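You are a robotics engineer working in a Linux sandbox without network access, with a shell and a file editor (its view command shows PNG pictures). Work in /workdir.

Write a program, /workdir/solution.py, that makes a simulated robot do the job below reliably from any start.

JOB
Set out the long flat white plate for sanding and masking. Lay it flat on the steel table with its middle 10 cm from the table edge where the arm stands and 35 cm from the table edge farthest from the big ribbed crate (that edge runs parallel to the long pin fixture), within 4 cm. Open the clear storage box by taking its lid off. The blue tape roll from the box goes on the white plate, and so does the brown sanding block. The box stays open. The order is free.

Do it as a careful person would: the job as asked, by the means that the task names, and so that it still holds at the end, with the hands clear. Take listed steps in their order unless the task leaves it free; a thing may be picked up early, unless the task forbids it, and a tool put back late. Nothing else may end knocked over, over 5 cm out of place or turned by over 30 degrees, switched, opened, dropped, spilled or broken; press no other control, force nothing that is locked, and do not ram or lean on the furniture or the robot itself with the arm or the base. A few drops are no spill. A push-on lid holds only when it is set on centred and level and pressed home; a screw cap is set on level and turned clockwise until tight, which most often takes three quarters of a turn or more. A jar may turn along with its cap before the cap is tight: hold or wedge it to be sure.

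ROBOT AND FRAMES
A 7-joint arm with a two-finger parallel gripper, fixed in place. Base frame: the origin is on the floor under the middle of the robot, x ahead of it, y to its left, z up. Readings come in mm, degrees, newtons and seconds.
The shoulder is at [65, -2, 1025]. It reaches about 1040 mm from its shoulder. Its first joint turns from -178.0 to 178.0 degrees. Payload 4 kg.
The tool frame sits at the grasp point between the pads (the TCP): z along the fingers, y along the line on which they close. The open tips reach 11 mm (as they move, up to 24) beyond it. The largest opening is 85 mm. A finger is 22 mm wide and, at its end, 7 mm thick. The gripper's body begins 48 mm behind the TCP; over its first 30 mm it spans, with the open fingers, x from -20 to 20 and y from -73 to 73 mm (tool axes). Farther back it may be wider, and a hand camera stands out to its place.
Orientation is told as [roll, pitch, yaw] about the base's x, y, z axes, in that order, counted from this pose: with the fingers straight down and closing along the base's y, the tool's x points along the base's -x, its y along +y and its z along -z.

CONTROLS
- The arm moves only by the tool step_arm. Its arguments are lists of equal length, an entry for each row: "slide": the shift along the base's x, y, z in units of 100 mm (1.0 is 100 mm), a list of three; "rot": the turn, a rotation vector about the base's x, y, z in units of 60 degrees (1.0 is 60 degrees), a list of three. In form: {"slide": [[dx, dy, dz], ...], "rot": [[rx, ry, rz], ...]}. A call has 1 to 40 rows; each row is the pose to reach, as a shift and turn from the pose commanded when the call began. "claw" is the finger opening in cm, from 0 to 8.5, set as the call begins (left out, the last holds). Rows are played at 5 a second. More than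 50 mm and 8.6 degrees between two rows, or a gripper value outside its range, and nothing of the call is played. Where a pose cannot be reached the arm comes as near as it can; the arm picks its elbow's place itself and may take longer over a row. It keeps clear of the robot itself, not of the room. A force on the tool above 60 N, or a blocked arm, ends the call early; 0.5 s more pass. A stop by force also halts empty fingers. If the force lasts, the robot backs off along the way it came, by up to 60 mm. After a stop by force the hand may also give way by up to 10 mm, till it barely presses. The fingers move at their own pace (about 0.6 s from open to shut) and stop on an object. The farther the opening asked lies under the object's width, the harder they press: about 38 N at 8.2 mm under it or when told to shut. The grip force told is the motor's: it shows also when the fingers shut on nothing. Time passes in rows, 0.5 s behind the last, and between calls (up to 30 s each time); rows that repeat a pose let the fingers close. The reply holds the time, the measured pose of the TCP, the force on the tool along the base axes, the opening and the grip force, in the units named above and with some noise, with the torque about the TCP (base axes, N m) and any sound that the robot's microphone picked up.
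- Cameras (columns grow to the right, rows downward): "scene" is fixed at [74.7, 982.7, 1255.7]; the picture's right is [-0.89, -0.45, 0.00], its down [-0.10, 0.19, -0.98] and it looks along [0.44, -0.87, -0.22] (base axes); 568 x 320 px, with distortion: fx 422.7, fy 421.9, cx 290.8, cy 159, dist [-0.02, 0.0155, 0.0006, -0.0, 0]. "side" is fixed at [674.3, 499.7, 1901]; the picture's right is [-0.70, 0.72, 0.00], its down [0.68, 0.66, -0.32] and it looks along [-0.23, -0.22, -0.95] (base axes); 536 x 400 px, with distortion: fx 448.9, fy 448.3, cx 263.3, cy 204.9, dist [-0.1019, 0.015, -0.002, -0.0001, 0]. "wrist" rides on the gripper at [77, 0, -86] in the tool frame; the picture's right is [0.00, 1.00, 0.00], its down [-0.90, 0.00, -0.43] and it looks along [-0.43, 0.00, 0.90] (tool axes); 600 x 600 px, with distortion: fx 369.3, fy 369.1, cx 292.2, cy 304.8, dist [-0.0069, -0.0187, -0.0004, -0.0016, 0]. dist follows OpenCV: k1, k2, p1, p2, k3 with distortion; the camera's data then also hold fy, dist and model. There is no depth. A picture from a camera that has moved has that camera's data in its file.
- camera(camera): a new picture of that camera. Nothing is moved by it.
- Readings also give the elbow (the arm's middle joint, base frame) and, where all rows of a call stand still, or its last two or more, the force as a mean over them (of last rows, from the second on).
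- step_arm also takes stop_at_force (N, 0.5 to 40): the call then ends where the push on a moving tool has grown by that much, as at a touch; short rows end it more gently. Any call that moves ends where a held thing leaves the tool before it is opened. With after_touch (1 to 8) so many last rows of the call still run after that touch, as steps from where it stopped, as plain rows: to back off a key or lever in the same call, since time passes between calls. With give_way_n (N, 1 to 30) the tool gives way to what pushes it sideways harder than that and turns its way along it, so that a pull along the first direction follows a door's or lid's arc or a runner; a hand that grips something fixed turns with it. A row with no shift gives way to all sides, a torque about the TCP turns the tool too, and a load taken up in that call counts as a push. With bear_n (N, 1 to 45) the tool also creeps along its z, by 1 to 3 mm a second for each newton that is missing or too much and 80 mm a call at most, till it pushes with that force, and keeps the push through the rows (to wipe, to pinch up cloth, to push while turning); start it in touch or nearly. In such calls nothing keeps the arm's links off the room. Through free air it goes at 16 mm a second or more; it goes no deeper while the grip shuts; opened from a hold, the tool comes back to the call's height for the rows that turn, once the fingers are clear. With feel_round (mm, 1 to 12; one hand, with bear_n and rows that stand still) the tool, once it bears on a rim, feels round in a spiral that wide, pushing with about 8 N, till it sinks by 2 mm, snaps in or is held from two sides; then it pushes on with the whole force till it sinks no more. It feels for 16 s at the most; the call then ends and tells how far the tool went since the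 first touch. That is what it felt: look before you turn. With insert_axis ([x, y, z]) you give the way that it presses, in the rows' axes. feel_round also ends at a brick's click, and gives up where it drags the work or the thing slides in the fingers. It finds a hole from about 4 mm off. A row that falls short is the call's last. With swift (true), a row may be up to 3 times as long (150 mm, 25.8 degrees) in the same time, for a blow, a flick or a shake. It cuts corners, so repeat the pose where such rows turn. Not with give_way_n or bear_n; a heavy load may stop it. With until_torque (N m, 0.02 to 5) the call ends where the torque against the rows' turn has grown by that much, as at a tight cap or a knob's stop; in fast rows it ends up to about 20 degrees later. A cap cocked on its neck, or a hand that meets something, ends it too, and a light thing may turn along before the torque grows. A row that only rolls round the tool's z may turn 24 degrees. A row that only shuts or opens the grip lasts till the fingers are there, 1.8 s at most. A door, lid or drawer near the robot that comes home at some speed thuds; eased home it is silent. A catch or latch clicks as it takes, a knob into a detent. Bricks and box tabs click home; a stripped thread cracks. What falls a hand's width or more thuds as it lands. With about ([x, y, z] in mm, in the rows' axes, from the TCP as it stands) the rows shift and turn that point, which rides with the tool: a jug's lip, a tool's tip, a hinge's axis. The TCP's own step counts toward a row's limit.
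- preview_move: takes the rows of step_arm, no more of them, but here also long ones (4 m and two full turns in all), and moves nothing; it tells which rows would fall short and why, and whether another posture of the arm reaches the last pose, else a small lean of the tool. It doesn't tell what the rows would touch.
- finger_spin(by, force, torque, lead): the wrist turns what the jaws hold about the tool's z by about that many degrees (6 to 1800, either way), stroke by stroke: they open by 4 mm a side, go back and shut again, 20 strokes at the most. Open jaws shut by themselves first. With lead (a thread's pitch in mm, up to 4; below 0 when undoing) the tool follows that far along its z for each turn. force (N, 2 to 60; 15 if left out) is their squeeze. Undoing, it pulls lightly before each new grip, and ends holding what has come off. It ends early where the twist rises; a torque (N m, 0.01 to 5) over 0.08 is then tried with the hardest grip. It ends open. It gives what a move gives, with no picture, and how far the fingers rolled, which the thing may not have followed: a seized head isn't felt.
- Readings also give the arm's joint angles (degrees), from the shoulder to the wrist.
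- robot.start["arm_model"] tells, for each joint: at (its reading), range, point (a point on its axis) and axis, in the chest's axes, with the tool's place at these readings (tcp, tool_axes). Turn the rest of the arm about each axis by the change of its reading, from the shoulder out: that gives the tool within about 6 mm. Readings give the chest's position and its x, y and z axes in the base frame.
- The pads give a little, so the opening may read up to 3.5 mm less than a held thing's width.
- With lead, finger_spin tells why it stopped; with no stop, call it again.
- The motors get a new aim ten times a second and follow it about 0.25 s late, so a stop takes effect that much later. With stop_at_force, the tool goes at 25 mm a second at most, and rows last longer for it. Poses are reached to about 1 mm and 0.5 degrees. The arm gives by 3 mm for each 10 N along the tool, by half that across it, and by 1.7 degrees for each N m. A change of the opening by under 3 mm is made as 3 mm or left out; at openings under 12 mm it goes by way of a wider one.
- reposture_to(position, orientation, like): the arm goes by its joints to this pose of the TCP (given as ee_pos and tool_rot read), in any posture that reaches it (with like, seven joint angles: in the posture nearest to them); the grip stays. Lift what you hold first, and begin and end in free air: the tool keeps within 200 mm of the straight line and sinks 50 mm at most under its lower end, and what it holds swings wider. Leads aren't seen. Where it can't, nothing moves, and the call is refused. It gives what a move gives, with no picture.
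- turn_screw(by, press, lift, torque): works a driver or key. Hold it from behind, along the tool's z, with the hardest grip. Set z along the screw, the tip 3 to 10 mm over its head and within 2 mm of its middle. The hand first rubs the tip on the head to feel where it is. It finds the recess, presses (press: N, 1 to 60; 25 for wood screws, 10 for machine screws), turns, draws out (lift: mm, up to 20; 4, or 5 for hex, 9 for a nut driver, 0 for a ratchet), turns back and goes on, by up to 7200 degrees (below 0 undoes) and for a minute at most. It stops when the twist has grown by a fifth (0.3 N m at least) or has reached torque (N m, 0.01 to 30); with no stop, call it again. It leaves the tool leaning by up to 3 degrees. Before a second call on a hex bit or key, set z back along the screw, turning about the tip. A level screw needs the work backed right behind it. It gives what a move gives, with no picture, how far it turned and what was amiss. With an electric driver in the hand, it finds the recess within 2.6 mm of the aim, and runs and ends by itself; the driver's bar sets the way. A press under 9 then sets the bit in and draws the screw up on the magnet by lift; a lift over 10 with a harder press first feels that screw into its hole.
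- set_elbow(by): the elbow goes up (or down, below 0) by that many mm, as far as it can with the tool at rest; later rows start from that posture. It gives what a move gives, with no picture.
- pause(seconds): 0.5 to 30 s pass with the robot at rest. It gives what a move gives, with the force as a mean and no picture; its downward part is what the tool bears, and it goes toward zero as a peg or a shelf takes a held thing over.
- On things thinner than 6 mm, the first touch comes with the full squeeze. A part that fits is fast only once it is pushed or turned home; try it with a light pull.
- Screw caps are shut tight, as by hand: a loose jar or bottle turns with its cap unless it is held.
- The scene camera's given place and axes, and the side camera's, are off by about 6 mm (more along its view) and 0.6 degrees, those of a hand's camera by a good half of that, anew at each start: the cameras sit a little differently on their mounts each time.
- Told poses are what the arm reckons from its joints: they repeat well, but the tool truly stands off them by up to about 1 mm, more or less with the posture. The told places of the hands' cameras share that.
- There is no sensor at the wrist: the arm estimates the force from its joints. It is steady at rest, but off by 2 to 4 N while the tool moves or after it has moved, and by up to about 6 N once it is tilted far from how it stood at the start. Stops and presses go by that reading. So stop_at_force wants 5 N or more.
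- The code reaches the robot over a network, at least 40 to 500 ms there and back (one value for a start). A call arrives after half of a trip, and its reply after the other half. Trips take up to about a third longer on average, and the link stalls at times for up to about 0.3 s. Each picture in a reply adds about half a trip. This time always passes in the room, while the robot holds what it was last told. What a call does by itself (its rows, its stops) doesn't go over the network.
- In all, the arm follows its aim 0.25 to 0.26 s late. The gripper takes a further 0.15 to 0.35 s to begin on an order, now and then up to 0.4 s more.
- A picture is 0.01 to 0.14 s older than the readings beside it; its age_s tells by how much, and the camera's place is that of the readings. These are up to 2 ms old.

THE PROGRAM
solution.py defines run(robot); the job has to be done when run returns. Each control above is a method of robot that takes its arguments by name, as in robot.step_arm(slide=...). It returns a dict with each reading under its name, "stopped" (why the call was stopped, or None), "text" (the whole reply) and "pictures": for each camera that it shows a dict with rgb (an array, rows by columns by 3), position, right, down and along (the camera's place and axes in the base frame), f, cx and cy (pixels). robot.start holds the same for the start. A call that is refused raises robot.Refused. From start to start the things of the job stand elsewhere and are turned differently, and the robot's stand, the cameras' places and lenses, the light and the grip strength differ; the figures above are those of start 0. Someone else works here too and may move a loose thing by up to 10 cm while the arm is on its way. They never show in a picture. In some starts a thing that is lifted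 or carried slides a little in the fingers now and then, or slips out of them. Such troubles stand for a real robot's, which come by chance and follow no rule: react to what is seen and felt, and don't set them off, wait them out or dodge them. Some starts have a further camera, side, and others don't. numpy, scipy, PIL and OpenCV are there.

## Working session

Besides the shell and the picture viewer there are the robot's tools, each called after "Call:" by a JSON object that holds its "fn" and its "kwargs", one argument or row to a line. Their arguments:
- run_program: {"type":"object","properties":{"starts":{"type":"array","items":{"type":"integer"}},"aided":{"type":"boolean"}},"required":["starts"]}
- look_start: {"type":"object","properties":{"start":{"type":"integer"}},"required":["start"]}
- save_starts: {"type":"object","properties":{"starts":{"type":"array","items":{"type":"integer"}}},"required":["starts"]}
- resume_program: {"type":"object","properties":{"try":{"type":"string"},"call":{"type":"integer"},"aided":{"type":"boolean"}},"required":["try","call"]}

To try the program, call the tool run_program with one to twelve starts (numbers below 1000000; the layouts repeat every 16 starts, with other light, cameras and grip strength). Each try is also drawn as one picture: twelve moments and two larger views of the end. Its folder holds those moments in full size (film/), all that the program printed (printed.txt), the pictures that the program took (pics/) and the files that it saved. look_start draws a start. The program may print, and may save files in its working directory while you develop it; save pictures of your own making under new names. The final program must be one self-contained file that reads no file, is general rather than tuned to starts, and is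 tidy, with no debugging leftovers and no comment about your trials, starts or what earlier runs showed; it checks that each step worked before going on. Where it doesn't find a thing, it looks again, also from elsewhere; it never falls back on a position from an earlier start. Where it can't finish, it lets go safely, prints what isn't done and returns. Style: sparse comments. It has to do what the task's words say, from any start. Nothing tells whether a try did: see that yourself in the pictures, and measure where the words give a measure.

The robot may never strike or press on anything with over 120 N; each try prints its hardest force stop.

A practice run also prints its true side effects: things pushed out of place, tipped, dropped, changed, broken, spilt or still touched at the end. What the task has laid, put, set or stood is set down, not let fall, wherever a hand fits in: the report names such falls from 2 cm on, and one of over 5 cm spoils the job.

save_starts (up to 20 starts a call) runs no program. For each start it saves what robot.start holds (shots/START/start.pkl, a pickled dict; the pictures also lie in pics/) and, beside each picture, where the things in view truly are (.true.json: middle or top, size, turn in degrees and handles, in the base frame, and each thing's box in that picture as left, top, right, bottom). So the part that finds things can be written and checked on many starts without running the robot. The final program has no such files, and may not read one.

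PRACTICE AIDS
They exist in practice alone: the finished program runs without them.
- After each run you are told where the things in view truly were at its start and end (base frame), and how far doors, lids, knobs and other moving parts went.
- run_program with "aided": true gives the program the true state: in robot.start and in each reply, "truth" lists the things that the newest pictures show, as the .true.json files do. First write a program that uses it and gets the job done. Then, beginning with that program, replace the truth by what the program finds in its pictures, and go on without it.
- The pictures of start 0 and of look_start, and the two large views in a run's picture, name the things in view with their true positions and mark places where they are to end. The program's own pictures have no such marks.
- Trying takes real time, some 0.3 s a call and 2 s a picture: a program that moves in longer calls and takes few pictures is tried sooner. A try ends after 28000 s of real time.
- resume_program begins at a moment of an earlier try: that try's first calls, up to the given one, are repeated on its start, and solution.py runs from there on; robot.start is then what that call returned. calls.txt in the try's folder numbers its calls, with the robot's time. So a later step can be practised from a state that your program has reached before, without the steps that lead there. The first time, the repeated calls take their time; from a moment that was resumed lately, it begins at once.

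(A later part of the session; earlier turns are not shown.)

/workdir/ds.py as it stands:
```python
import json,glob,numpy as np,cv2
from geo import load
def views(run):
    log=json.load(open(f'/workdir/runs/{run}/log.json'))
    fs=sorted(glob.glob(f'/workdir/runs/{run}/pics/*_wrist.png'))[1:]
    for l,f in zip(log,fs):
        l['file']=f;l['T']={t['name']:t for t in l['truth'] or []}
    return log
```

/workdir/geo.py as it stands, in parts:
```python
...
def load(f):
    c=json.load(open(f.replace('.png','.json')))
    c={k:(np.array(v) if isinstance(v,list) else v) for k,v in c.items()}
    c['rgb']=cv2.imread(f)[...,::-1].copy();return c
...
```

```bash
cd /workdir && cat src/c_eye.py; cat src/dev.py; cat mk.sh sm.sh tq.sh ed.py kin.py
```

```text
CAMERA_AXES = np.array([[0, 1, 0], [-0.9028, 0, -0.43], [-0.43, 0, 0.9028]])  # right, down, along
# Edges of the open right pad in the tool frame: start, end, and the way from dark to light.
PAD_EDGES = (((11, 44.3, -25), (11, 44.3, 3), (0, 1, 0)),
             ((11, 49.5, -25), (11, 49.5, -4), (0, -1, 0)),
             ((11, 45.0, -26.5), (11, 48.8, -26.5), (0, 0, 1)),
             ((-11, 42.5, -24), (-11, 42.5, 3), (-1, 0, 0)),
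             ((-6, 42.5, 11), (6, 42.5, 11), (0, 0, 1)))
CELL = 4.0
AREA = np.array([[120.0, -360.0], [1120.0, 1200.0]])


def sample(image, pixels):
    return map_coordinates(image, [pixels[..., 1], pixels[..., 0]], order=1, mode='constant')


def blurred(image, sigma):
    return cv2.GaussianBlur(image, (0, 0), sigma)


def edge_field(image):
    """Edge strength from 0 to 1, as a complex number whose phase is twice the gradient's direction."""
    across, down = (cv2.Sobel(image, cv2.CV_32F, *order, scale=1 / 8) for order in ((1, 0), (0, 1)))
    power = (across ** 2 + down ** 2).mean(axis=2) + 9
    return np.dstack([(across ** 2 - down ** 2).mean(axis=2) / power, 2 * (across * down).mean(axis=2) / power])


def as_complex(field):
    return np.ascontiguousarray(field, np.float32).view(np.complex64)[..., 0]


class View:
    """An undistorted picture of the hand camera, with the camera's place corrected by how it sits on its mount."""

    def __init__(self, picture, opening):
        self.lens = np.array([[picture['f'], 0, picture['cx']], [0, picture.get('fy', picture['f']), picture['cy']],
                              [0, 0, 1]])
        rgb = np.asarray(picture['rgb'], np.float32)
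        self.shape = rgb.shape[:2]
        maps = cv2.initUndistortRectifyMap(self.lens, np.array(picture.get('dist', [0.0] * 5), float), None, self.lens,
                                           self.shape[::-1], cv2.CV_32FC1)
        self.rgb = blurred(cv2.remap(rgb, *maps, cv2.INTER_LINEAR, borderMode=cv2.BORDER_REPLICATE), 0.7)
        told = np.array([picture[name] for name in ('right', 'down', 'along')], float)
        self.tool = told.T @ CAMERA_AXES
        self.tcp = np.array(picture['position']) - self.tool @ CAMERA_PLACE
        logs = np.log(blurred(self.rgb, 1.5) + 12)
        self.colours = np.dstack([-np.diff(logs), logs.mean(axis=2)])  # red to green, green to blue, brightness
        self.opening = opening
        self.fields = {}

    def mount(self, error):
        self.origin = self.tcp + self.tool @ (CAMERA_PLACE + error[:3])
        self.axes = CAMERA_AXES @ Rotation.from_rotvec(error[3:], degrees=True).as_matrix().T @ self.tool.T

    def project(self, points):
        image = (np.asarray(points) - self.origin) @ (self.lens @ self.axes).T
        return image[..., :2] / np.maximum(image[..., 2:], 1)

    def project_tool(self, points):
        return self.project(self.tcp + np.asarray(points) @ self.tool.T)

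    def mask_hand(self):
        self.free = np.zeros(self.shape, np.float32)
        self.free[3:-3, 3:-3] = 1
        half, tip = self.opening / 2, tip_length(self.opening)
        parts = [[(x, side * y, z) for x in (-width, width) for y, z in corners] for side in (-1, 1)
                 for width, corners in ((12, [(half - 1, tip + 1), (half + 11, tip + 1), (half + 17, tip - 10),
                                              (half + 17, tip - 40), (half - 1, tip - 40)]),
                                        (15, [(half + 8, tip - 38), (half + 30, tip - 38), (80, -45), (80, -70),
                                              (half - 5, -70)]))]
        for part in parts + [list(product((-22, 22), (-40, 40), (-54, -70)))]:
            cv2.fillConvexPoly(self.free, cv2.convexHull(self.project_tool(part).clip(-2e3, 2e3).astype(np.int32)), 0)

    def field(self, sigma):
        if sigma not in self.fields:
            field = edge_field(self.rgb) * self.free[..., None]
            self.fields[sigma] = as_complex(blurred(field, sigma) * np.hypot(1, sigma / 1.5))
        return self.fields[sigma]

    def support(self, points, tangents, sigma):
        """How well the picture's edges follow a model at each point, and whether the point is in view."""
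        pixels = self.project(points)
        way = (self.project(points + tangents) - pixels) @ [1, 1j]
        return -(sample(self.field(sigma), pixels) * np.conj(way) / (way + 1e-9)).real, sample(self.free, pixels)

    def tinted(self, tint):
        if tint not in self.fields:
            ratio = (self.colours[..., :2] - self.neutral) @ [1, 1j] / complex(*tint)
            bright = self.colours[..., 2] > np.median(self.colours[:350, :, 2]) - 0.7
            self.fields[tint] = ((ratio.real > 0.7) & (np.abs(np.angle(ratio)) < 0.3) & bright) * self.free
        return self.fields[tint]

    def ground(self, pixel, z):
        ray = np.linalg.solve(self.lens @ self.axes, np.r_[pixel, 1])
        return (self.origin + ray * (z - self.origin[2]) / ray[2])[:2]

    def flatten(self, image, z, corner, cell, shape):
        """The picture laid onto a level plane: columns follow x and rows follow y."""
        plane = np.array([[cell, 0, corner[0]], [0, cell, corner[1]], [0, 0, z]]) - np.outer(self.origin, [0, 0, 1])
        return cv2.warpPerspective(image, self.lens @ self.axes @ plane, tuple(map(int, shape)),
                                   flags=cv2.INTER_LINEAR | cv2.WARP_INVERSE_MAP)


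def mount_error(views):
    """How the camera sits on its mount (shift and turn), from where the open pads appear."""
    shares = np.linspace(0, 1, 8)[:, None]
    points, tangents, lighter = (np.vstack([part, part * [1, -1, 1]]) for part in np.concatenate(
        [np.broadcast_arrays(start + shares * (np.subtract(end, start)), np.subtract(end, start) / 20, way)
         for start, end, way in PAD_EDGES], axis=1))
    grey = np.log(np.median([view.rgb.mean(axis=2) for view in views], axis=0) + 15)
    view = views[0]

    def cost(error, image, reach):
        view.mount(error * [1, 1, 1, 0.2, 0.2, 0.2])
        pixels = view.project_tool(points)
        normal = (view.project_tool(points + tangents) - pixels) @ [[0, 1], [-1, 0]]
        normal *= np.sign(((view.project_tool(points + lighter) - pixels) * normal).sum(axis=1, keepdims=True))
        normal *= reach / np.linalg.norm(normal, axis=1, keepdims=True)
        step = sample(image, pixels + normal) - sample(image, pixels - normal)
        return -np.tanh(2 * step).mean() + 2e-4 * error[:3] @ error[:3] + 2e-3 * error[3:] @ error[3:]

    soft = blurred(grey, 2.0)
    error = min((np.r_[shift, 0, 0, 0] for shift in product(np.arange(-7.5, 8, 1.5), repeat=3)),
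                key=lambda guess: cost(guess, soft, 3))
    for image, reach in ((soft, 3), (grey, 1)):
        error = minimize(cost, error, (image, reach), method='BFGS', options=dict(eps=0.05, maxiter=30)).x
    return error * [1, 1, 1, 0.2, 0.2, 0.2]


class Eye:
    def __init__(self, arm):
        self.arm = arm
        self.error = self.neutral = None

    def look(self, *poses):
        """A view from each pose, or from where the hand is. The first views serve to calibrate the camera."""
        views = []
            if pose is not None:
                self.arm.travel(pose)
            views.append(View(self.arm.picture(), self.arm.opening))
        if self.error is None:
            self.error = mount_error(views)
            self.neutral = np.median([view.colours[:300, :, :2] for view in views], axis=(0, 1, 2))
        for view in views:
            view.mount(self.error)
            view.mask_hand()
            view.neutral = self.neutral
        return views


def ring(radius, count, centre=(0, 0, 0)):
    """Points of a circle, each followed by its tangent."""
    spokes = np.c_[direction(np.arange(count) * 360 / count).T, np.zeros(count)]
    return np.c_[centre + radius * spokes, np.cross(UP, spokes)]


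def rectangle(size, spacing, corner=4.0, z=0.0):
    rows = []
    for axis, side in product((0, 1), (-1, 1)):
        for place in np.linspace(-1, 1, int(size[axis] / spacing)) * (size[axis] / 2 - corner):
            row = np.zeros(6)
            row[[axis, 1 - axis, 2, 3 + axis]] = place, side * size[1 - axis] / 2, z, 1
            rows.append(row)
    return np.array(rows)


def grid(length, width, spacing):
    steps = (np.linspace(-size / 2, size / 2, int(size / spacing) + 1) for size in (length, width))
    return np.array(list(product(*steps, [0])))


PLATE_HOLES = [ring(radius, 8, (side * x, side * y, 0)) for side in (-1, 1)
               for x, y, radius in ((185, 0, 5), (62, 0, 5), (25, 0, 3.4), (0, 25, 3.4))]
EDGES = {
    PLATE: np.vstack([rectangle((459, 74.6), 10), *PLATE_HOLES]),
    LID: np.vstack([rectangle((368, 219), 14, 25), rectangle((351, 202), 14, 20)]),
    BOX: np.vstack([rectangle((357, 211), 14, 22), rectangle((349, 203), 14, 20, -19)]),
    DISH: np.vstack([ring(74.5, 48, (0, 0, -3)), ring(63.5, 24, (0, 0, -30))]),
    TAPE: np.vstack([ring(38, 40), ring(24.3, 28)]),
    BLOCK: rectangle((110, 61.5), 4, 3, -2.5),
    TABLE: np.array([(0, -y, 0, 0, 1, 0) for y in range(8, 800, 12)] +
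                    [(x, 0, 0, 1, 0, 0) for x in range(8, 450, 8)], float),
}
FACES = {TAPE: ring(31.5, 24)[:, :3], BLOCK: grid(96, 48, 16), LID: grid(330, 180, 8)}
TINTS = {TAPE: (-0.38, -0.41), BLOCK: (0.25, 0.36)}
# The merit from which a find counts, and that from which no better one is looked for.
MERITS = {PLATE: (0.52, 0.66), LID: (0.6, 0.82), BOX: (0.5, 0.7), DISH: (0.45, 0.6), TAPE: (0.5, 0.85),
          BLOCK: (0.55, 0.85), TABLE: (0.55, 0.75)}


def support(thing, views, sigma):
    """The sum of the edge support over a thing's edge points in all views, and how many of them are in view."""
    frame, model = thing.frame, EDGES[thing.size]
    points, tangents = thing.centre + model[:, :3] @ frame.T, model[:, 3:] @ frame.T
    return np.sum([view.support(points, tangents, sigma) for view in views], axis=(0, 2))


def face_values(thing, view, image):
    """An image's values at the points of a thing's top that are in view."""
    pixels = view.project(thing.centre + FACES[thing.size] @ thing.frame.T)
    return sample(image, pixels)[sample(view.free, pixels) > 0.99]


def merit(thing, views):
    """How well the pictures show a thing at its place, from 0 to about 1."""
    total, count = support(thing, views, 1.0)
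    value = total / max(count, 0.35 * len(EDGES[thing.size]))
    if thing.size in TINTS:
        tinted = np.concatenate([face_values(thing, view, view.tinted(TINTS[thing.size])) for view in views])
        return value * tinted.sum() / max(len(tinted), 0.4 * len(FACES[thing.size]))
    if thing.size == LID:  # nothing looks dark through it
        shades = [face_values(thing, view, view.colours[..., 2]) for view in views]
        dark = sum(np.sum(shade < np.median(shade) - 0.3) for shade in shades if len(shade))
        return value * max(0.3, 1 - 5 * dark / max(1, sum(map(len, shades))))
    return value


def fit(thing, views, free, sigmas=(5.0, 2.5, 1.0)):
    """Move a thing onto the edges. The free values are x, y, angle, height, slope and bank, in that order."""
    lever = np.degrees(2 / np.array(thing.size[:2]))

    def moved(change):
        x, y, turn, rise, slope, bank = np.r_[change, np.zeros(6 - free)]
        return replace(thing, xy=thing.xy + (x, y), angle=thing.angle + turn * lever[0], top=thing.top + 2 * rise,
                       slope=thing.slope + 2 * slope * lever[0], bank=thing.bank + 2 * bank * lever[1])

    def cost(change, sigma):
        return -support(moved(change), views, sigma)[0] / len(EDGES[thing.size]) + 1e-5 * change @ change

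    change = np.zeros(free)
    for sigma in sigmas:
        simplex = change + np.vstack([np.zeros(free), np.eye(free) * sigma])
        change = minimize(cost, change, (sigma,), method='Nelder-Mead',
                          options=dict(initial_simplex=simplex, xatol=0.1 * sigma, fatol=1.0)).x
    return moved(change)


def refined(start, views):
    """The best fit from a start: level, unless a tilt matches the pictures clearly better."""
    if start.size in (TABLE, BOX, DISH):
        return fit(start, views, 3)
    flat = fit(start.level, views, 4)
    tipped = fit(fit(start, views, 6) if start.tilt else flat, views, 6, (2.5, 1.0))
    return tipped if merit(tipped, views) > merit(flat, views) + 0.05 else flat


class Search:
    """Tries a thing at every place of an area, on the pictures' edges as laid onto level planes."""

    def __init__(self, views, area, size):
        self.views, self.corner, self.model = views, area[0], EDGES[size]
        self.margin = int(np.linalg.norm(self.model[:, :3], axis=1).max() / CELL) + 2
        self.cells = ((area[1] - area[0]) / CELL).astype(int)
        self.layers = {}

    def layer(self, z):
        if z not in self.layers:
            shape = self.cells + 2 * self.margin
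            where = z, self.corner - CELL * (self.margin + 0.25), CELL / 2, 2 * shape
            total, count = 0, 0
            for view in self.views:
                free = cv2.erode(view.flatten(view.free, *where), np.ones((3, 3)))
                total = total + edge_field(view.flatten(view.rgb, *where)) * free[..., None]
                count = count + free
            mean = cv2.resize(total / np.maximum(count, 1)[..., None], tuple(shape), interpolation=cv2.INTER_AREA)
            self.layers[z] = cv2.split(blurred(mean, 0.8).astype(np.float32))
        return self.layers[z]

    def place(self, thing):
        """The best place for a thing at its given height and attitude, with its score."""
        frame = thing.frame
        points, ways = self.model[:, :3] @ frame.T, (self.model[:, 3:] @ frame.T)[:, :2] @ [1, 1j]
        heights = LID_TOP + 12 * np.round((thing.top + points[:, 2] - LID_TOP) / 12)
        cells = np.round(points[:, :2] / CELL).astype(int) + self.margin
        total = np.zeros(self.cells[::-1], np.float32)
        for (x, y), z, weights in zip(cells, heights, direction(2 * np.angle(ways, deg=True)).T):
            for plane, weight in zip(self.layer(z), weights):
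                cv2.scaleAdd(plane[y:y + self.cells[1], x:x + self.cells[0]], -weight, total, total)
        row, column = np.unravel_index(total.argmax(), total.shape)
        return total[row, column], replace(thing, xy=self.corner + CELL * np.array([column, row]))

    def best(self, guesses, count):
        return distinct([thing for _, thing in sorted(map(self.place, guesses), key=lambda hit: -hit[0])], count)


def distinct(things, count):
    kept = []
    for thing in things:
        if len(kept) < count and all(np.linalg.norm(thing.centre - other.centre) > 11 or
                                     abs(wrap(thing.angle - other.angle, 180)) > 7 or
                                     abs(thing.tilt - other.tilt) > 12 for other in kept):
            kept.append(thing)
    return kept


def patches(view, tint):
    """The middles of the largest patches of a tint."""
    mask = cv2.morphologyEx(view.tinted(tint).astype(np.uint8), cv2.MORPH_OPEN, np.ones((3, 3)))
    _, _, stats, middles = cv2.connectedComponentsWithStats(cv2.morphologyEx(mask, cv2.MORPH_CLOSE, np.ones((7, 7))))
    areas = stats[1:, cv2.CC_STAT_AREA]
    return [middles[index + 1] for index in np.argsort(-areas)[:3] if areas[index] > 250]


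def tinted_starts(size, views):
    """Rounds of starts for the tape or the block, on the patches of its tint: first level, then tilted."""
    for tilts in ([(0, 0)], [(20, 0), (-20, 0), (0, 25), (0, -25), (45, 0), (-45, 0), (70, 0), (-70, 0)]):
        angles = range(0, 180, 10) if size == BLOCK or len(tilts) > 1 else [0]
        starts = []
        for view in views:
            for pixel in patches(view, TINTS[size]):
                guesses = [Thing(view.ground(pixel, top), top, angle, size, *tilt) for angle in angles
                           for top in TABLE_Z + np.arange(24, 150, 12) for tilt in tilts]
                starts += distinct(sorted(guesses, key=lambda guess: -support(guess, views, 4.0)[0]), 3)
        yield distinct(sorted(starts, key=lambda start: -merit(fit(start, views, 4, (4.0,)), views)), 5)


def outline_starts(size, views, near):
    """Rounds of starts for the large things, from a search for their edges: first level, then leaning."""
    search = Search(views, np.array([near.xy - 300, near.xy + 300]) if near else AREA, size)
    origin = np.zeros(2)
    tops = [TABLE_Z + size[2]] + {PLATE: [LID_TOP + PLATE[2]], LID: [LID_TOP]}.get(size, [])
    angles = {TABLE: np.arange(-12, 12.1, 1.5), DISH: [0]}.get(size, range(0, 180, 3))
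    yield search.best([Thing(origin, top, angle, size) for top in tops for angle in angles], 4)
    if size == PLATE:
        leaning = [Thing(origin, rest, angle, size, slope) for rest in (TABLE_Z, TABLE_Z + 40)
                   for angle in range(0, 360, 4) for slope in (6, 14, 22, 31)]
    elif size == LID and near:
        leaning = [Thing(origin, TABLE_Z, near.angle + turn, size, slope, bank) for turn in range(-36, 37, 4)
                   for slope in range(-33, 34, 11) for bank in range(-36, 37, 18)]
    else:
        return
    yield search.best([replace(thing, top=thing.peak + size[2]) for thing in leaning], 6)


def find(size, views, near=None, searches=2):
    """Where the pictures show a thing, or None. It is tried near a given place before any search."""
    enough, certain = MERITS[size]
    rounds = tinted_starts(size, views) if size in TINTS else outline_starts(size, views, near)
    best, highest = None, enough
    for starts in chain([[near]] if near else [], islice(rounds, searches)):
        for thing in (refined(start, views) for start in starts):
            value = merit(thing, views)
            if value > highest and thing.bottom > TABLE_Z - 15:
                best, highest = thing, value
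        if highest > certain:
            break
    return best


import json as _json, sys as _sys, traceback as _tb, time as _time
_LOG = []
_SEEN = {}
_DROP = None
_TN = {PLATE: 'flat white plate', LID: 'storage box lid', BOX: 'clear storage box', TAPE: 'tape roll', BLOCK: 'sanding block', DISH: 'steel parts dish'}
def _job():
    f = _sys._getframe(2)
    while f:
        if isinstance(f.f_locals.get('self'), Job): return f.f_locals['self'], '%s:%d' % (f.f_code.co_name, f.f_lineno)
        f = f.f_back
    return None, ''
class _Spy:
    def __init__(s, robot):
        s.r = robot; s.start = robot.start; s.Refused = robot.Refused; s.n = 0; s.f = open('trace.txt', 'w'); s.true = {}; s.note(robot.start); s.last = robot.start
        s.rng = np.random.default_rng(int(np.asarray(robot.start['pictures']['wrist']['rgb']).sum()) if robot.start.get('pictures') else 0)
        s.drop = None
        if _DROP:
            size, lo, hi = _DROP[s.rng.integers(len(_DROP))]; s.drop = [size, s.rng.uniform(lo, hi)]
    def note(s, r):
        for t in r.get('truth', []):
            s.true[t['name']] = t
            if 'yaw' in t and 'centre' in t and t['name'] not in ('sealed pack of bushes', 'hard rubber pad'):
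                key = (tuple(t['centre']), t['yaw'], t['tilt'])
                old = _SEEN.get(t['name'])
                if old is None or np.abs(np.subtract(old[0], key[0])).max() > 1.5 or abs(wrap(old[1] - key[1])) > 1.5 or abs(old[2] - key[2]) > 1.5:
                    _SEEN[t['name']] = key; print('      TRUE', t['name'], *key, file=s.f)
    def __getattr__(s, name):
        def call(**kw):
            job, w = _job()
            try:
                cut = None
                if s.drop and name == 'step_arm' and job.held and job.held.size == s.drop[0] and 'claw' not in kw and s.last['grip_width'] < 80 and not (s.drop[0] == LID and len(kw['slide']) == 30 and s.last['grip_width'] > 22):
                    way = np.cumsum(np.linalg.norm(np.diff(np.vstack([[0, 0, 0], kw['slide']]), axis=0), axis=1)) * 100
                    if way[-1] > s.drop[1]: cut = int(np.searchsorted(way, s.drop[1])) + 1
                    s.drop[1] -= way[-1]
                if cut:
                    s.drop = None
                    s.r.step_arm(**dict(kw, slide=kw['slide'][:cut], rot=kw['rot'][:cut]))
                    still = dict(slide=[[0, 0, 0]] * 4, rot=[[0, 0, 0]] * 4)
                    s.r.step_arm(claw=min(8.5, s.last['grip_width'] / 10 + 2.5), **still)
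                    r = dict(s.r.step_arm(claw=0, **still), stopped='EMULATED the held thing left the tool'); s.n += 2
                else: r = getattr(s.r, name)(**kw)
            except s.Refused as e:
                print('REFUSED', w, name, str(e)[:200], file=s.f); s.f.flush(); raise
            s.n += 1
            if name == 'camera':
                _LOG.append(dict(n=s.n, where=w, truth=r.get('truth'), ee_pos=s.last['ee_pos'], tool_rot=s.last['tool_rot'], w=s.last['grip_width']))
                _json.dump(_LOG, open('log.json', 'w')); print(s.n, w, 'camera', len(_LOG) - 1, file=s.f)
            elif 'ee_pos' in r:
                s.last = r
                extra = [(k, v) for k, v in r.items() if k not in ('stopped', 'text', 'time', 'ee_pos', 'tool_rot', 'force', 'mean force', 'ft_torque', 'grip_width', 'grasp_force', 'joint angles', 'elbow', 'chest position', 'chest axes', 'truth', 'pictures', 'stopped in row', "joints allow a turn about the tool's z of", 'arm_model')]
                print(s.n, w, name[:5], len(kw.get('slide', [])), 't', r['time'], r['ee_pos'], [round(v) for v in r['tool_rot']], 'F', r['force'], 'w', r['grip_width'], 'q', [round(v) for v in r['joint angles']], ('TOUCH' if 'as much as' in (r['stopped'] or '') else (r['stopped'] or '')[:90]), str([e for e in extra if 'stopped' not in e[0]] or '')[:200], file=s.f)
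            s.note(r)
            s.f.flush()
            return r
        return call
_find = find
def find(size, views, near=None, searches=2):
    t0 = _time.time(); f = _find(size, views, near, searches); t = _SPY.true.get(_TN.get(size))
    text = 'None'
    if f:
        text = '%.0f,%.0f,%.0f a%.0f s%.0f b%.0f q%.2f' % (*f.centre, f.angle, f.slope, f.bank, merit(f, views))
        if t:
            e = f.centre - f.frame[:, 2] * size[2] / 2 - t['centre']
            text += ' err %.0f,%.0f,%.0f tilt %.0f' % (*e, f.tilt - t['tilt']) + (' BAD' if np.abs(e).max() > 10 else '')
    print('      FIND', NAMES[size], len(views), text, '%.1fs' % (_time.time() - t0), file=_SPY.f); _SPY.f.flush()
    return f
_run = run
def run(robot):
    global _SPY
    _SPY = _Spy(robot)
    try: _run(_SPY)
    except Exception:
        print('CRASH', _tb.format_exc().strip().split('\n')[-1], [(f.name, f.lineno) for f in _tb.extract_tb(_sys.exc_info()[2])][2:])
        _SPY.camera(camera='wrist')
#!/bin/bash
# usage: mk.sh aided | dev | final
cd /workdir/src
case $1 in
aided) cat a_head.py b_arm.py aided.py d_job.py dev.py > ../solution.py;;
dev) cat a_head.py b_arm.py c_eye.py d_job.py dev.py > ../solution.py;;
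final) cat a_head.py b_arm.py c_eye.py d_job.py > ../solution.py;;
esac
python3 -m py_compile ../solution.py
#!/bin/bash
# sm.sh runprefix : troubles and bad finds of each start
for d in /workdir/runs/$1_*; do echo "== $(basename $d)"; grep -E 'BAD|None|REFUSED|heard|left the|out of reach|stopped in|blocked' $d/trace.txt | grep -v -E "'pop'|sanding block 4 None" | sed -E 's/ q \[[^]]*\]//; s/step_ //; s/, /,/g; s/; the commanded pose.*measured one//; s/^ +//' | cut -c1-${2:-170}; done
#!/bin/bash
awk -v a=$2 -v b=$3 '/^[0-9]/{n=$1} n>=a&&n<=b' /workdir/runs/$1/trace.txt | grep -v -E ' pause | camera ' | sed -E 's/step_ //; s/, /,/g; s/; the commanded pose.*measured one//; s/^ +/ /; s/ t [0-9.]+//' | cut -c1-${4:-220}
import sys
def sub(f,*pairs):
    p='/workdir/src/'+f;s=open(p).read()
    for a,b in zip(pairs[::2],pairs[1::2]):
        assert s.count(a)==1,(f,s.count(a),a)
        s=s.replace(a,b)
    open(p,'w').write(s)
def between(f,a,b,new):
    p='/workdir/src/'+f;s=open(p).read()
    assert s.count(a)==1,(f,s.count(a),a)
    i=s.index(a);j=s.index(b,i+1) if b else len(s)
    open(p,'w').write(s[:i]+new+s[j:])
import numpy as np,pickle
from scipy.spatial.transform import Rotation as Rot
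R0=np.diag([-1.,1,-1])
def rpy2R(r): return Rot.from_euler('xyz',r,degrees=True).as_matrix()@R0
def R2rpy(R): return Rot.from_matrix(R@R0.T).as_euler('xyz',degrees=True)
def rod(a,t):
    K=np.array([[0,-a[2],a[1]],[a[2],0,-a[0]],[-a[1],a[0],0]])
    return np.eye(3)+np.sin(t)*K+(1-np.cos(t))*K@K
class Kin:
    def __init__(s,st):
        m=st['arm_model'];C=np.array(st['chest axes']).T;c=np.array(st['chest position'])
        s.q0=np.array(m['at']);s.lim=np.array(m['range'])
        s.pt=np.array(m['point'])@C.T+c;s.ax=np.array(m['axis'])@C.T;s.ax/=np.linalg.norm(s.ax,axis=1)[:,None]
        s.tcp=C@np.array(m['tcp'])+c;s.R=C@np.array(m['tool_axes']).T
    def fk(s,q):
        R=np.eye(3);t=np.zeros(3);P=[];A=[]
        for i in range(7):
            P.append(R@s.pt[i]+t);A.append(R@s.ax[i])
            Ri=rod(s.ax[i],np.radians(q[i]-s.q0[i]));t=t+R@(s.pt[i]-Ri@s.pt[i]);R=R@Ri
        return R@s.tcp+t,R@s.R,np.array(P),np.array(A)
if __name__=='__main__':
    st=pickle.load(open('shots/0/start.pkl','rb'));k=Kin(st)
    for q in ([35.8, 31.7, -4.4, 59.1, 2.3, 89.4, 140.5],[67.8, 13.5, 5.0, 108.0, 54.0, 49.5, 83.5],[90.1, 38.6, 27.0, 80.7, 44.3, 60.7, 78.6],[0]*7,[0,30,0,60,0,90,0]):
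        p,R,P,A=k.fk(q);print(p.round(1),R2rpy(R).round(1));print(P.round(1))
```

```bash
cd /workdir && ls runs | tail -30; ls runs/016_* | head -50; cat ev.py; python3 kin.py; python3 -c "
import pickle
st=pickle.load(open('shots/0/start.pkl','rb'))
print(st['arm_model']); print([k for k in st])"
```

```text
011_start4
011_start5
011_start6
011_start7
011_start8
012_start5
013_start10
013_start11
013_start12
013_start2
013_start5
013_start9
014_start13
014_start14
014_start15
014_start20
014_start23
014_start25
014_start27
014_start28
015_start0
015_start27
016_start11
016_start12
016_start15
016_start25
016_start27
016_start4
016_start7
016_start9
runs/016_start11:
calls.txt
film
film.png
log.json
pics
printed.txt
solution.py
trace.txt

runs/016_start12:
calls.txt
film
film.png
log.json
pics
printed.txt
solution.py
trace.txt

runs/016_start15:
calls.txt
film
film.png
log.json
pics
printed.txt
solution.py
trace.txt

runs/016_start25:
calls.txt
film
film.png
log.json
pics
printed.txt
solution.py
trace.txt

runs/016_start27:
calls.txt
film
film.png
log.json
pics
printed.txt
solution.py
trace.txt

import time,pickle,os
exec(open('/workdir/src/a_head.py').read()+open('/workdir/src/b_arm.py').read()+open('/workdir/src/c_eye.py').read()+open('/workdir/src/d_job.py').read())
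from ds import views as _views, load
from mont import mont
class Run:
    def __init__(s,name,n=4):
        s.name=name;s.log=_views(name);s.v={}
        vs=[View(load(l['file']),l['w']) for l in s.log[:n]]
        s.err=mount_error(vs);s.neutral=np.median([view.colours[:300, :, :2] for view in vs], axis=(0, 1, 2))
    def __getitem__(s,i):
        if i not in s.v:
            l=s.log[i];v=View(load(l['file']),l['w']);v.mount(s.err);v.mask_hand();v.neutral=s.neutral;s.v[i]=v
        return s.v[i]
    def true(s,i,name):
        for l in s.log[i::-1]+s.log[i:]:
            if name in l['T']: return l['T'][name]
def draw(view,things=(),mask=False):
    im=view.rgb[...,::-1].clip(0,255).astype(np.uint8).copy()
    if mask: im[view.free==0]=im[view.free==0]//2+[0,0,80]
    for t,col in things:
        if t is None: continue
        r=direction(np.arange(0,360,7.5)).T
        if not t.round: r=r/np.abs(r).max(1,keepdims=True)
        P=t.centre+np.c_[r*t.size[:2]/2,np.zeros(len(r))]@t.frame.T
        cv2.polylines(im,[(view.project(P).clip(-3000,3000)*8).astype(np.int32)],True,col,1,cv2.LINE_AA,3)
    return im
RUNS=['010_start0','011_start1','013_start2','011_start3','011_start4','013_start5','011_start6','011_start7','011_start8','013_start9','013_start10','013_start11','013_start12','014_start13','014_start14','014_start20','014_start23','014_start28']

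def flat(view,T,hx,hy,k=3):
    gx,gy=np.meshgrid(np.arange(-hx,hx,1/k),np.arange(-hy,hy,1/k))
    P=T.centre+np.dstack([gx,gy,0*gx])@T.frame.T
    px=view.project(P).astype(np.float32)
    return cv2.remap(view.rgb,px[...,0],px[...,1],cv2.INTER_CUBIC)[...,::-1].clip(0,255).astype(np.uint8).copy()
def truth(r,i,name,size,turn=0):
    t=r.true(i,name);return Thing(np.array(t['centre'][:2],float),t['foot_top_z'][1],t['yaw']+turn,size)
[ 479.6  329.6 1069.8] [-0.1  0.1  0.1]
[[  59.9   -0.   896.4]
 [  63.1   -4.4 1024.8]
 [ 156.4   55.1 1203.8]
 [ 242.1  124.7 1383. ]
 [ 398.7  262.2 1380.6]
 [ 480.3  329.8 1379.3]
 [ 479.8  329.7 1211.8]]
[ 440.2  329.1 1050.5] [ -0.1 -45.    0.1]
[[  59.9   -0.   896.4]
 [  64.9   -2.1 1024.8]
 [  89.3   41.  1229.4]
 [ 102.2   89.4 1433.8]
 [ 179.5  249.6 1324.9]
 [ 221.5  329.5 1269.6]
 [ 339.8  329.2 1150.9]]
[ 450.3  470.5 1040.1] [ -0.1 -55.1  -9.9]
[[  59.9   -0.   896.4]
 [  65.3   -0.  1024.8]
 [  71.5  131.2 1189.3]
 [  65.6  264.8 1351.8]
 [ 153.1  431.4 1262. ]
 [ 200.3  514.9 1217.1]
 [ 335.5  490.8 1121.2]]
[6.0000e+01 1.3000e+00 2.0694e+03] [-180.    0.   -0.]
[[ 5.9900e+01 -0.0000e+00  8.9640e+02]
 [ 5.9900e+01 -5.4000e+00  1.0248e+03]
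 [ 5.9900e+01 -1.1800e+01  1.2352e+03]
 [ 5.9900e+01 -5.3000e+00  1.4456e+03]
 [ 5.9900e+01  1.0000e+00  1.6540e+03]
 [ 5.9900e+01  1.1000e+00  1.7599e+03]
 [ 6.0000e+01  1.3000e+00  1.9274e+03]]
[ 584.5    1.1 1079.7] [  0.  -0. 180.]
[[ 5.9900e+01 -0.0000e+00  8.9640e+02]
 [ 5.9900e+01 -5.4000e+00  1.0248e+03]
 [ 1.6510e+02 -1.1800e+01  1.2070e+03]
 [ 2.7030e+02 -5.4000e+00  1.3892e+03]
 [ 4.7870e+02  8.0000e-01  1.3891e+03]
 [ 5.8460e+02  9.0000e-01  1.3892e+03]
 [ 5.8460e+02  1.1000e+00  1.2217e+03]]
{'at': [70.66, 5.38, 0.16, 78.36, -0.06, 96.21, 109.48], 'range': [[-175.0, 175.0], [-126.0, 126.0], [-175.0, 175.0], [2.0, 145.0], [-175.0, 175.0], [-117.0, 117.0], [-175.0, 175.0]], 'point': [[60.0, 0.0, -128.4], [65.1, -1.8, 0.0], [77.6, 14.7, 209.5], [78.1, 35.5, 418.9], [141.3, 232.9, 441.6], [176.3, 332.2, 453.2], [176.0, 332.4, 285.7]], 'axis': [[0.0, 0.0, 1.0], [-0.9436, 0.3312, 0.0], [-0.0311, -0.0885, -0.9956], [-0.9427, 0.3338, -0.0003], [-0.3318, -0.937, -0.1091], [-0.9427, 0.3337, 0.0008], [0.0004, -0.001, 1.0]], 'slides': [False, False, False, False, False, False, False], 'tcp': [176.0, 332.6, 143.7], 'tool_axes': [[-1.0, 0.0002, 0.0004], [0.0002, 1.0, 0.001], [-0.0004, 0.001, -1.0]]}
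['stopped', 'text', 'time', 'ee_pos', 'tool_rot', 'force', 'ft_torque', 'grip_width', 'grasp_force', 'joint angles', 'elbow', 'chest position', 'chest axes', 'pictures', 'arm_model']
```

View /workdir/start0/pics/000_side.png

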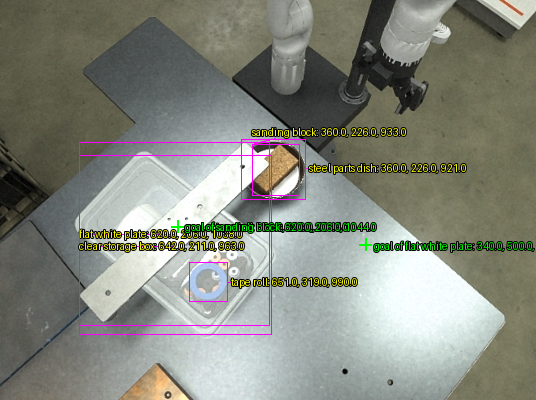

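```bash
cd /workdir && cat runs/016_start27/printed.txt | head -20; ./tq.sh 016_start27 30 75 200
```

```text
Trying again: a move was refused: it found no way there; nothing moved
Trying again: the arm fell short of a pose
Trying again: the arm fell short of a pose
Trying again: the arm fell short of a pose
CRASH <run_path>.Trouble: stopped in row 14: the held thing left the tool; the commanded pose is now the measured one [('run', 1077), ('achieve', 1068), ('let_go', 1054), ('feel', 273), ('move', 269), ('follow', 266), ('<genexpr>', 266), ('play', 249), ('call', 243)]
30 transfer:939 1 [341.8,496.9,937.4] [0,6,-90] F [0.6,0.4,-4.3] w 75.9 q [48,38,-18,75,9,63,23]  
31 transfer:940 10 [342.1,496.2,916.1] [0,6,-90] F [0.4,0.6,-3.7] w 75.9 q [49,40,-18,76,10,61,24] TOUCH 
 TRUE flat white plate (342.0,497.0,903.0) -90.0 0
32 transfer:942 3 [342.1,496.3,916.1] [0,6,-90] F [-0.1,1.2,1.7] w 85.3 q [49,40,-18,76,10,61,24]  
33 transfer:946 6 [341.8,496.8,961.1] [0,6,-90] F [0.4,-0.1,0.8] w 85.3 q [49,37,-18,72,9,67,24]  
34 seek:758 6 [341.9,496.5,1099.5] [0,6,-90] F [0.2,0.9,1.2] w 85.3 q [50,35,-19,50,8,91,25]  
35 seek:758 10 [315.8,451.8,1131.4] [0,18,-120] F [-1.0,0.7,1.5] w 85.3 q [50,16,-15,75,5,71,-4]  
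 FIND plate 1 343,496,905 a90 s0 b0 q0.92 err 1,-1,-1 tilt 0 0.2s
38 seek:758 15 [598.2,71.1,1317.7] [0,26,-173] F [-0.6,0.2,0.6] w 85.3 q [11,20,8,36,-4,98,2]  
 FIND lid 1 692,85,1034 a96 s0 b0 q0.97 err -1,-0,-0 tilt 0 0.2s
41 lift_lid:961 repos 0 [548.8,70.1,1210.2] [54,0,-84] F [1.3,-0.8,0.6] w 85.3 q [-11,-9,-17,107,-4,28,92]  
44 lift_lid:965 6 [549.6,69.3,1102.5] [54,0,-84] F [0.6,-0.8,0.5] w 50.4 q [-20,-3,-28,124,10,5,77]  
45 lift_lid:966 17 [549.3,69.2,1038.7] [54,0,-84] F [0.6,0.1,0.6] w 50.4 q [-114,-9,-112,131,49,-14,39]  
46 lift_lid:969 14 [590.8,73.4,1038.2] [54,0,-84] F [-0.8,-0.5,2.7] w 50.4 q [-127,-15,-123,125,59,-17,27] TOUCH 
47 lift_lid:974 3 [582.2,73.6,1036.4] [54,0,-84] F [0.5,-0.3,-0.3] w 50.4 q [-125,-14,-122,126,59,-16,28]  
48 lift_lid:976 3 [581.3,73.2,1035.4] [54,0,-84] F [-3.2,-1.5,0.8] w 28.9 q [-124,-14,-120,127,57,-17,30]  
49 lift_lid:977 30 [620.5,77.5,1160.2] [54,0,-84] F [0.5,-0.6,0.0] w 16.9 q [-109,-10,-105,105,140,-22,-55]  [('heard','pop')]
 TRUE storage box lid (715.0,88.0,1088.0) -174.0 37
50 lift_lid:985 12 [568.7,72.1,1205.9] [54,0,-84] F [1.5,-0.4,-0.8] w 16.9 q [-78,-20,-63,105,129,-38,-47]  
 TRUE storage box lid (663.0,82.0,1132.0) -174.0 38
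51 lift_lid:987 8 [568.8,72.0,1286.1] [54,0,-84] F [0.8,0.0,-0.3] w 16.9 q [-81,-21,-59,91,134,-53,-55]  
 TRUE storage box lid (663.0,81.0,1212.0) -174.0 38
REFUSED lift_lid:988 reposture_to it found no way there; nothing moved
52 let_go:1054 36 [569.7,71.3,1154.9] [56,0,-84] F [0.0,0.2,2.9] w 16.9 q [-79,-16,-69,114,119,-26,-36] TOUCH 
 TRUE storage box lid (669.0,81.0,1088.0) -174.0 34
53 let_go:1055 3 [569.0,72.5,1153.0] [54,0,-84] F [-0.1,0.2,-1.2] w 45.2 q [-81,-18,-70,113,122,-29,-38]  
 TRUE storage box lid (665.0,81.0,1081.0) -174.0 29
54 let_go:1057 7 [532.6,68.9,1179.2] [54,0,-84] F [0.3,0.7,0.3] w 45.2 q [-82,-31,-54,114,112,-50,-31]  
 TRUE storage box lid (665.0,81.0,1026.0) -174.0 0
55 stand_off:1042 1 [532.4,68.5,1210.1] [54,0,-84] F [0.4,-0.2,-0.3] w 85.3 q [-82,-31,-51,108,116,-54,-36]  
56 stand_off:1043 repos 0 [534.8,68.4,1300.2] [0,24,-172] F [0.2,-0.3,0.4] w 85.3 q [7,10,-2,53,0,93,0]  
57 seek:758 2 [587.8,71.2,1318.5] [0,26,-172] F [-0.4,0.2,0.6] w 85.3 q [9,19,4,37,-2,98,1]  
 FIND lid 1 665,80,1035 a96 s0 b0 q0.95 err -0,-1,0 tilt 0 1.6s
60 lift_lid:961 repos 0 [521.5,65.6,1210.1] [54,0,-84] F [0.0,-1.3,0.3] w 85.3 q [-2,-13,-9,110,-2,28,89]  
63 lift_lid:965 6 [521.4,65.5,1102.8] [54,0,-84] F [0.0,-0.4,1.1] w 49.9 q [-7,-8,-15,127,3,6,84]  
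64 lift_lid:966 17 [522.7,65.2,1038.5] [54,0,-84] F [1.2,0.1,0.4] w 49.9 q [-39,1,-49,135,-23,-11,112]  
65 lift_lid:969 14 [575.4,71.0,1037.8] [54,0,-84] F [0.7,-0.3,-0.2] w 49.9 q [-25,10,-38,128,-42,-13,132]  
 TRUE storage box lid (672.0,82.0,1026.0) -174.0 0
66 lift_lid:974 8 [553.5,69.0,1036.7] [54,0,-84] F [0.9,-0.8,-0.7] w 49.9 q [-29,7,-42,131,-37,-13,126]  
67 lift_lid:976 3 [554.0,69.4,1037.3] [54,0,-84] F [1.8,-1.1,1.8] w 24.4 q [-29,7,-42,131,-37,-14,126]  
68 lift_lid:977 30 [557.2,69.4,1080.6] [55,0,-84] F [0.9,-0.4,-0.9] w 20.8 q [-18,0,-27,126,-72,-3,160]  [('out of reach,approached as far as the arm can','row 15 (row 15: joint 7 at its end (1 is at 
 TRUE storage box lid (676.0,83.0,1048.0) -174.0 11
69 let_go:1054 36 [558.0,69.7,1038.5] [55,0,-84] F [0.3,-1.0,1.3] w 21.3 q [-30,8,-42,131,-35,-14,125] TOUCH 
 TRUE storage box lid (681.0,84.0,1026.0) -174.0 0
70 let_go:1055 3 [557.8,68.7,1038.9] [54,0,-84] F [0.4,-0.9,0.9] w 49.1 q [-29,7,-42,130,-36,-13,126]  
71 let_go:1057 7 [521.4,65.2,1064.4] [54,0,-84] F [0.4,-1.7,0.3] w 49.1 q [-22,-4,-30,132,-2,-4,90]  
72 stand_off:1042 6 [520.9,64.7,1210.5] [54,0,-84] F [1.3,-0.8,-0.4] w 85.3 q [-3,-13,-9,111,-3,28,91]  
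73 stand_off:1043 repos 0 [535.4,66.5,1300.0] [0,24,-172] F [1.4,0.9,-0.3] w 85.3 q [9,10,2,52,-1,93,1]  
74 seek:758 2 [576.7,69.4,1319.2] [0,26,-172] F [0.2,0.2,0.7] w 85.3 q [9,17,3,41,-1,97,1]  
```

View /workdir/runs/016_start9/film.png

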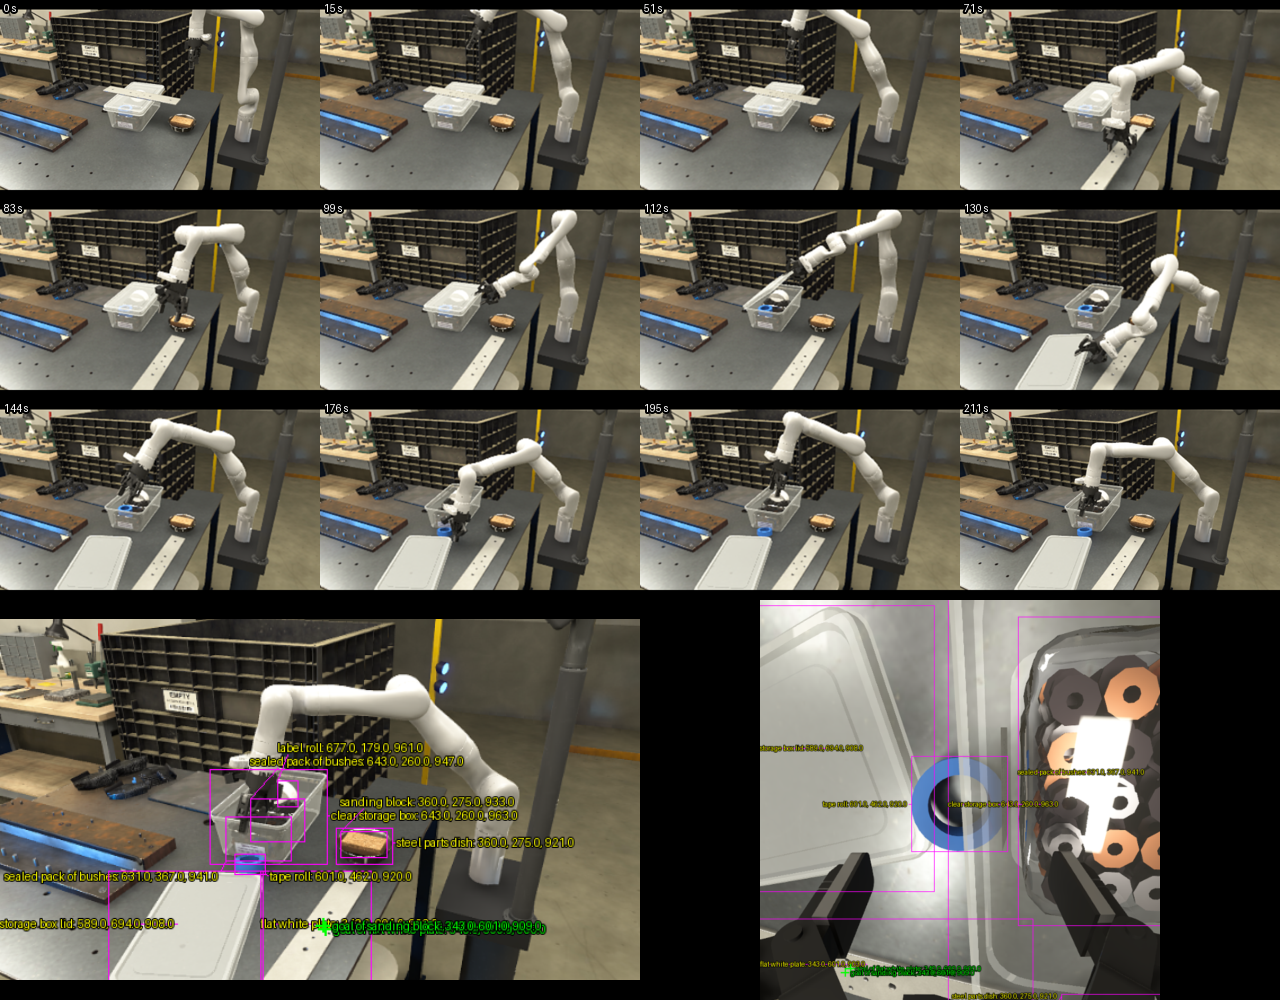

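```bash
cd /workdir && for d in runs/01[0-6]_*; do grep -H -B1 -A2 'left the tool' $d/trace.txt 2>/dev/null | sed -E 's/ q \[[^]]*\]//; s/step_ //; s/, /,/g; s/; the commanded pose.*measured one//; s/runs\///; s/\/trace.txt//; s/ F \[[^]]*\]//; s/stopped in //; s/the held thing left the tool/LEFT/; s/ +/ /g' | cut -c1-130; done | grep -v -E 'pause|camera|^--' | head -90
```

```text
011_start4:28 lay_plate:443 6 t 38.2 [620.8,54.9,1074.3] [0,0,180] w 63.7 row 6: LEFT 
011_start7- TRUE sanding block (307.0,200.0,1004.0) 180.0 1
011_start7:105 put_on_plate:529 19 t 197.0 [333.6,469.9,1010.7] [0,0,-109] w 6.4 row 15: LEFT; the commanded pose is now the measu
011_start7- TRUE sanding block (329.0,429.0,921.0) -120.0 0
012_start5- TRUE storage box lid (690.0,582.0,928.0) -170.0 10
012_start5:6 run:608 4 t 123.2 [567.3,561.9,941.7] [53,0,-80] w 0.0 row 4: LEFT 
012_start5- TRUE storage box lid (700.0,584.0,908.0) -170.0 0
013_start11- TRUE sanding block (411.0,101.0,1003.0) -180.0 1
013_start11:107 put_on_plate:528 19 t 204.1 [350.3,389.7,1011.9] [0,0,-103] w 10.8 row 16: LEFT; the commanded pose is now the mea
013_start11- TRUE sanding block (358.0,354.0,921.0) -114.0 0
013_start12- overlap 17.2 gap 0.4
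013_start12:57 open_box:479 9 t 95.5 [521.5,644.9,1106.8] [54,0,-70] w 0.0 row 7: LEFT 
013_start12- TRUE storage box lid (521.0,673.0,912.0) -147.0 1
013_start12- overlap -11.8 gap -222.9
013_start9- overlap 14.3 gap 0.1
013_start9:53 open_box:474 7 t 89.1 [579.1,253.3,1185.7] [54,0,-84] w 0.0 row 5: LEFT 
013_start9- TRUE storage box lid (694.0,266.0,1026.0) -175.0 0
013_start9- overlap -78.3 gap -133.0
014_start15:28 lay_plate:453 6 t 40.6 [620.6,193.9,1073.7] [0,0,180] w 65.5 row 6: LEFT 
014_start25- TRUE flat white plate (620.0,256.0,1062.0) 180.0 0
014_start25:29 lay_plate:454 20 t 51.4 [521.4,374.3,1073.8] [0,8,-149] w 4.8 row 8: LEFT 
014_start25- TRUE flat white plate (544.0,351.0,1038.0) -155.0 0
016_start12-27 transfer:933 3 t 64.4 [619.5,214.5,1050.1] [0,2,-180] w 75.9 
016_start12:28 transfer:937 6 t 66.4 [620.4,214.7,1079.8] [0,2,-180] w 25.2 row 6: LEFT 
016_start12-29 let_go:1054 36 t 68.3 [620.0,214.5,1065.1] [0,2,-180] w 0.0 TOUCH 
016_start12-30 let_go:1055 3 t 69.8 [620.0,214.5,1065.0] [0,2,-180] w 27.9 
016_start12- TRUE flat white plate (621.0,214.0,1068.0) -179.0 0
016_start12:48 transfer:938 26 t 94.5 [567.6,288.2,1081.1] [0,2,-162] w 21.9 row 6: LEFT 
016_start12- TRUE flat white plate (603.0,237.0,1038.0) -174.0 0
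016_start12-49 let_go:1054 36 t 96.7 [567.9,288.2,1058.7] [0,2,-162] w 0.0 TOUCH 
016_start27- TRUE storage box lid (646.0,133.0,1065.0) -173.0 15
016_start27:111 let_go:1054 36 t 307.6 [526.1,118.5,1047.0] [57,-2,-83] w 0.0 row 14: LEFT; the commanded pose is now the measured
016_start27- TRUE storage box lid (663.0,137.0,1033.0) -172.0 3
016_start4-27 transfer:933 3 t 61.1 [621.0,53.7,1049.3] [0,0,180] w 75.9 
016_start4:28 transfer:937 3 t 62.5 [620.5,54.5,1070.4] [0,0,180] w 65.7 row 3: LEFT 
016_start4-29 let_go:1054 36 t 63.9 [620.7,54.6,1065.3] [0,0,180] w 0.0 TOUCH 
016_start4-30 let_go:1055 3 t 65.5 [620.8,54.6,1065.2] [0,0,180] w 28.1 
016_start4-116 transfer:933 3 t 228.8 [361.2,75.1,941.6] [0,0,-180] w 62.0 
016_start4:117 transfer:937 7 t 231.1 [360.8,75.4,989.2] [0,0,-180] w 50.8 row 7: LEFT 
016_start4- TRUE sanding block (360.0,75.0,934.0) 180.0 3
016_start4-118 let_go:1054 23 t 232.8 [361.2,75.5,973.1] [0,0,-180] w 0.0 TOUCH 
016_start7- TRUE sanding block (308.0,201.0,982.0) 180.0 1
016_start7:99 transfer:938 20 t 224.9 [341.9,521.8,975.8] [0,0,-90] w 50.8 row 20: LEFT; the commanded pose is now the measured on
016_start7- TRUE sanding block (339.0,495.0,921.0) -98.0 0
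016_start7-100 let_go:1054 19 t 226.9 [341.6,521.6,959.8] [0,0,-90] w 0.0 TOUCH 
016_start9- TRUE tape roll (651.0,368.0,1064.0) -180.0 0
016_start9:77 transfer:938 24 t 167.8 [513.1,495.5,1073.8] [0,14,-118] w 15.7 row 11: LEFT; the commanded pose is now the measured
016_start9- TRUE tape roll (602.0,462.0,920.0) 68.0 13
016_start9-78 let_go:1054 36 t 175.5 [513.4,495.5,931.3] [0,14,-118] w 0.0 
```

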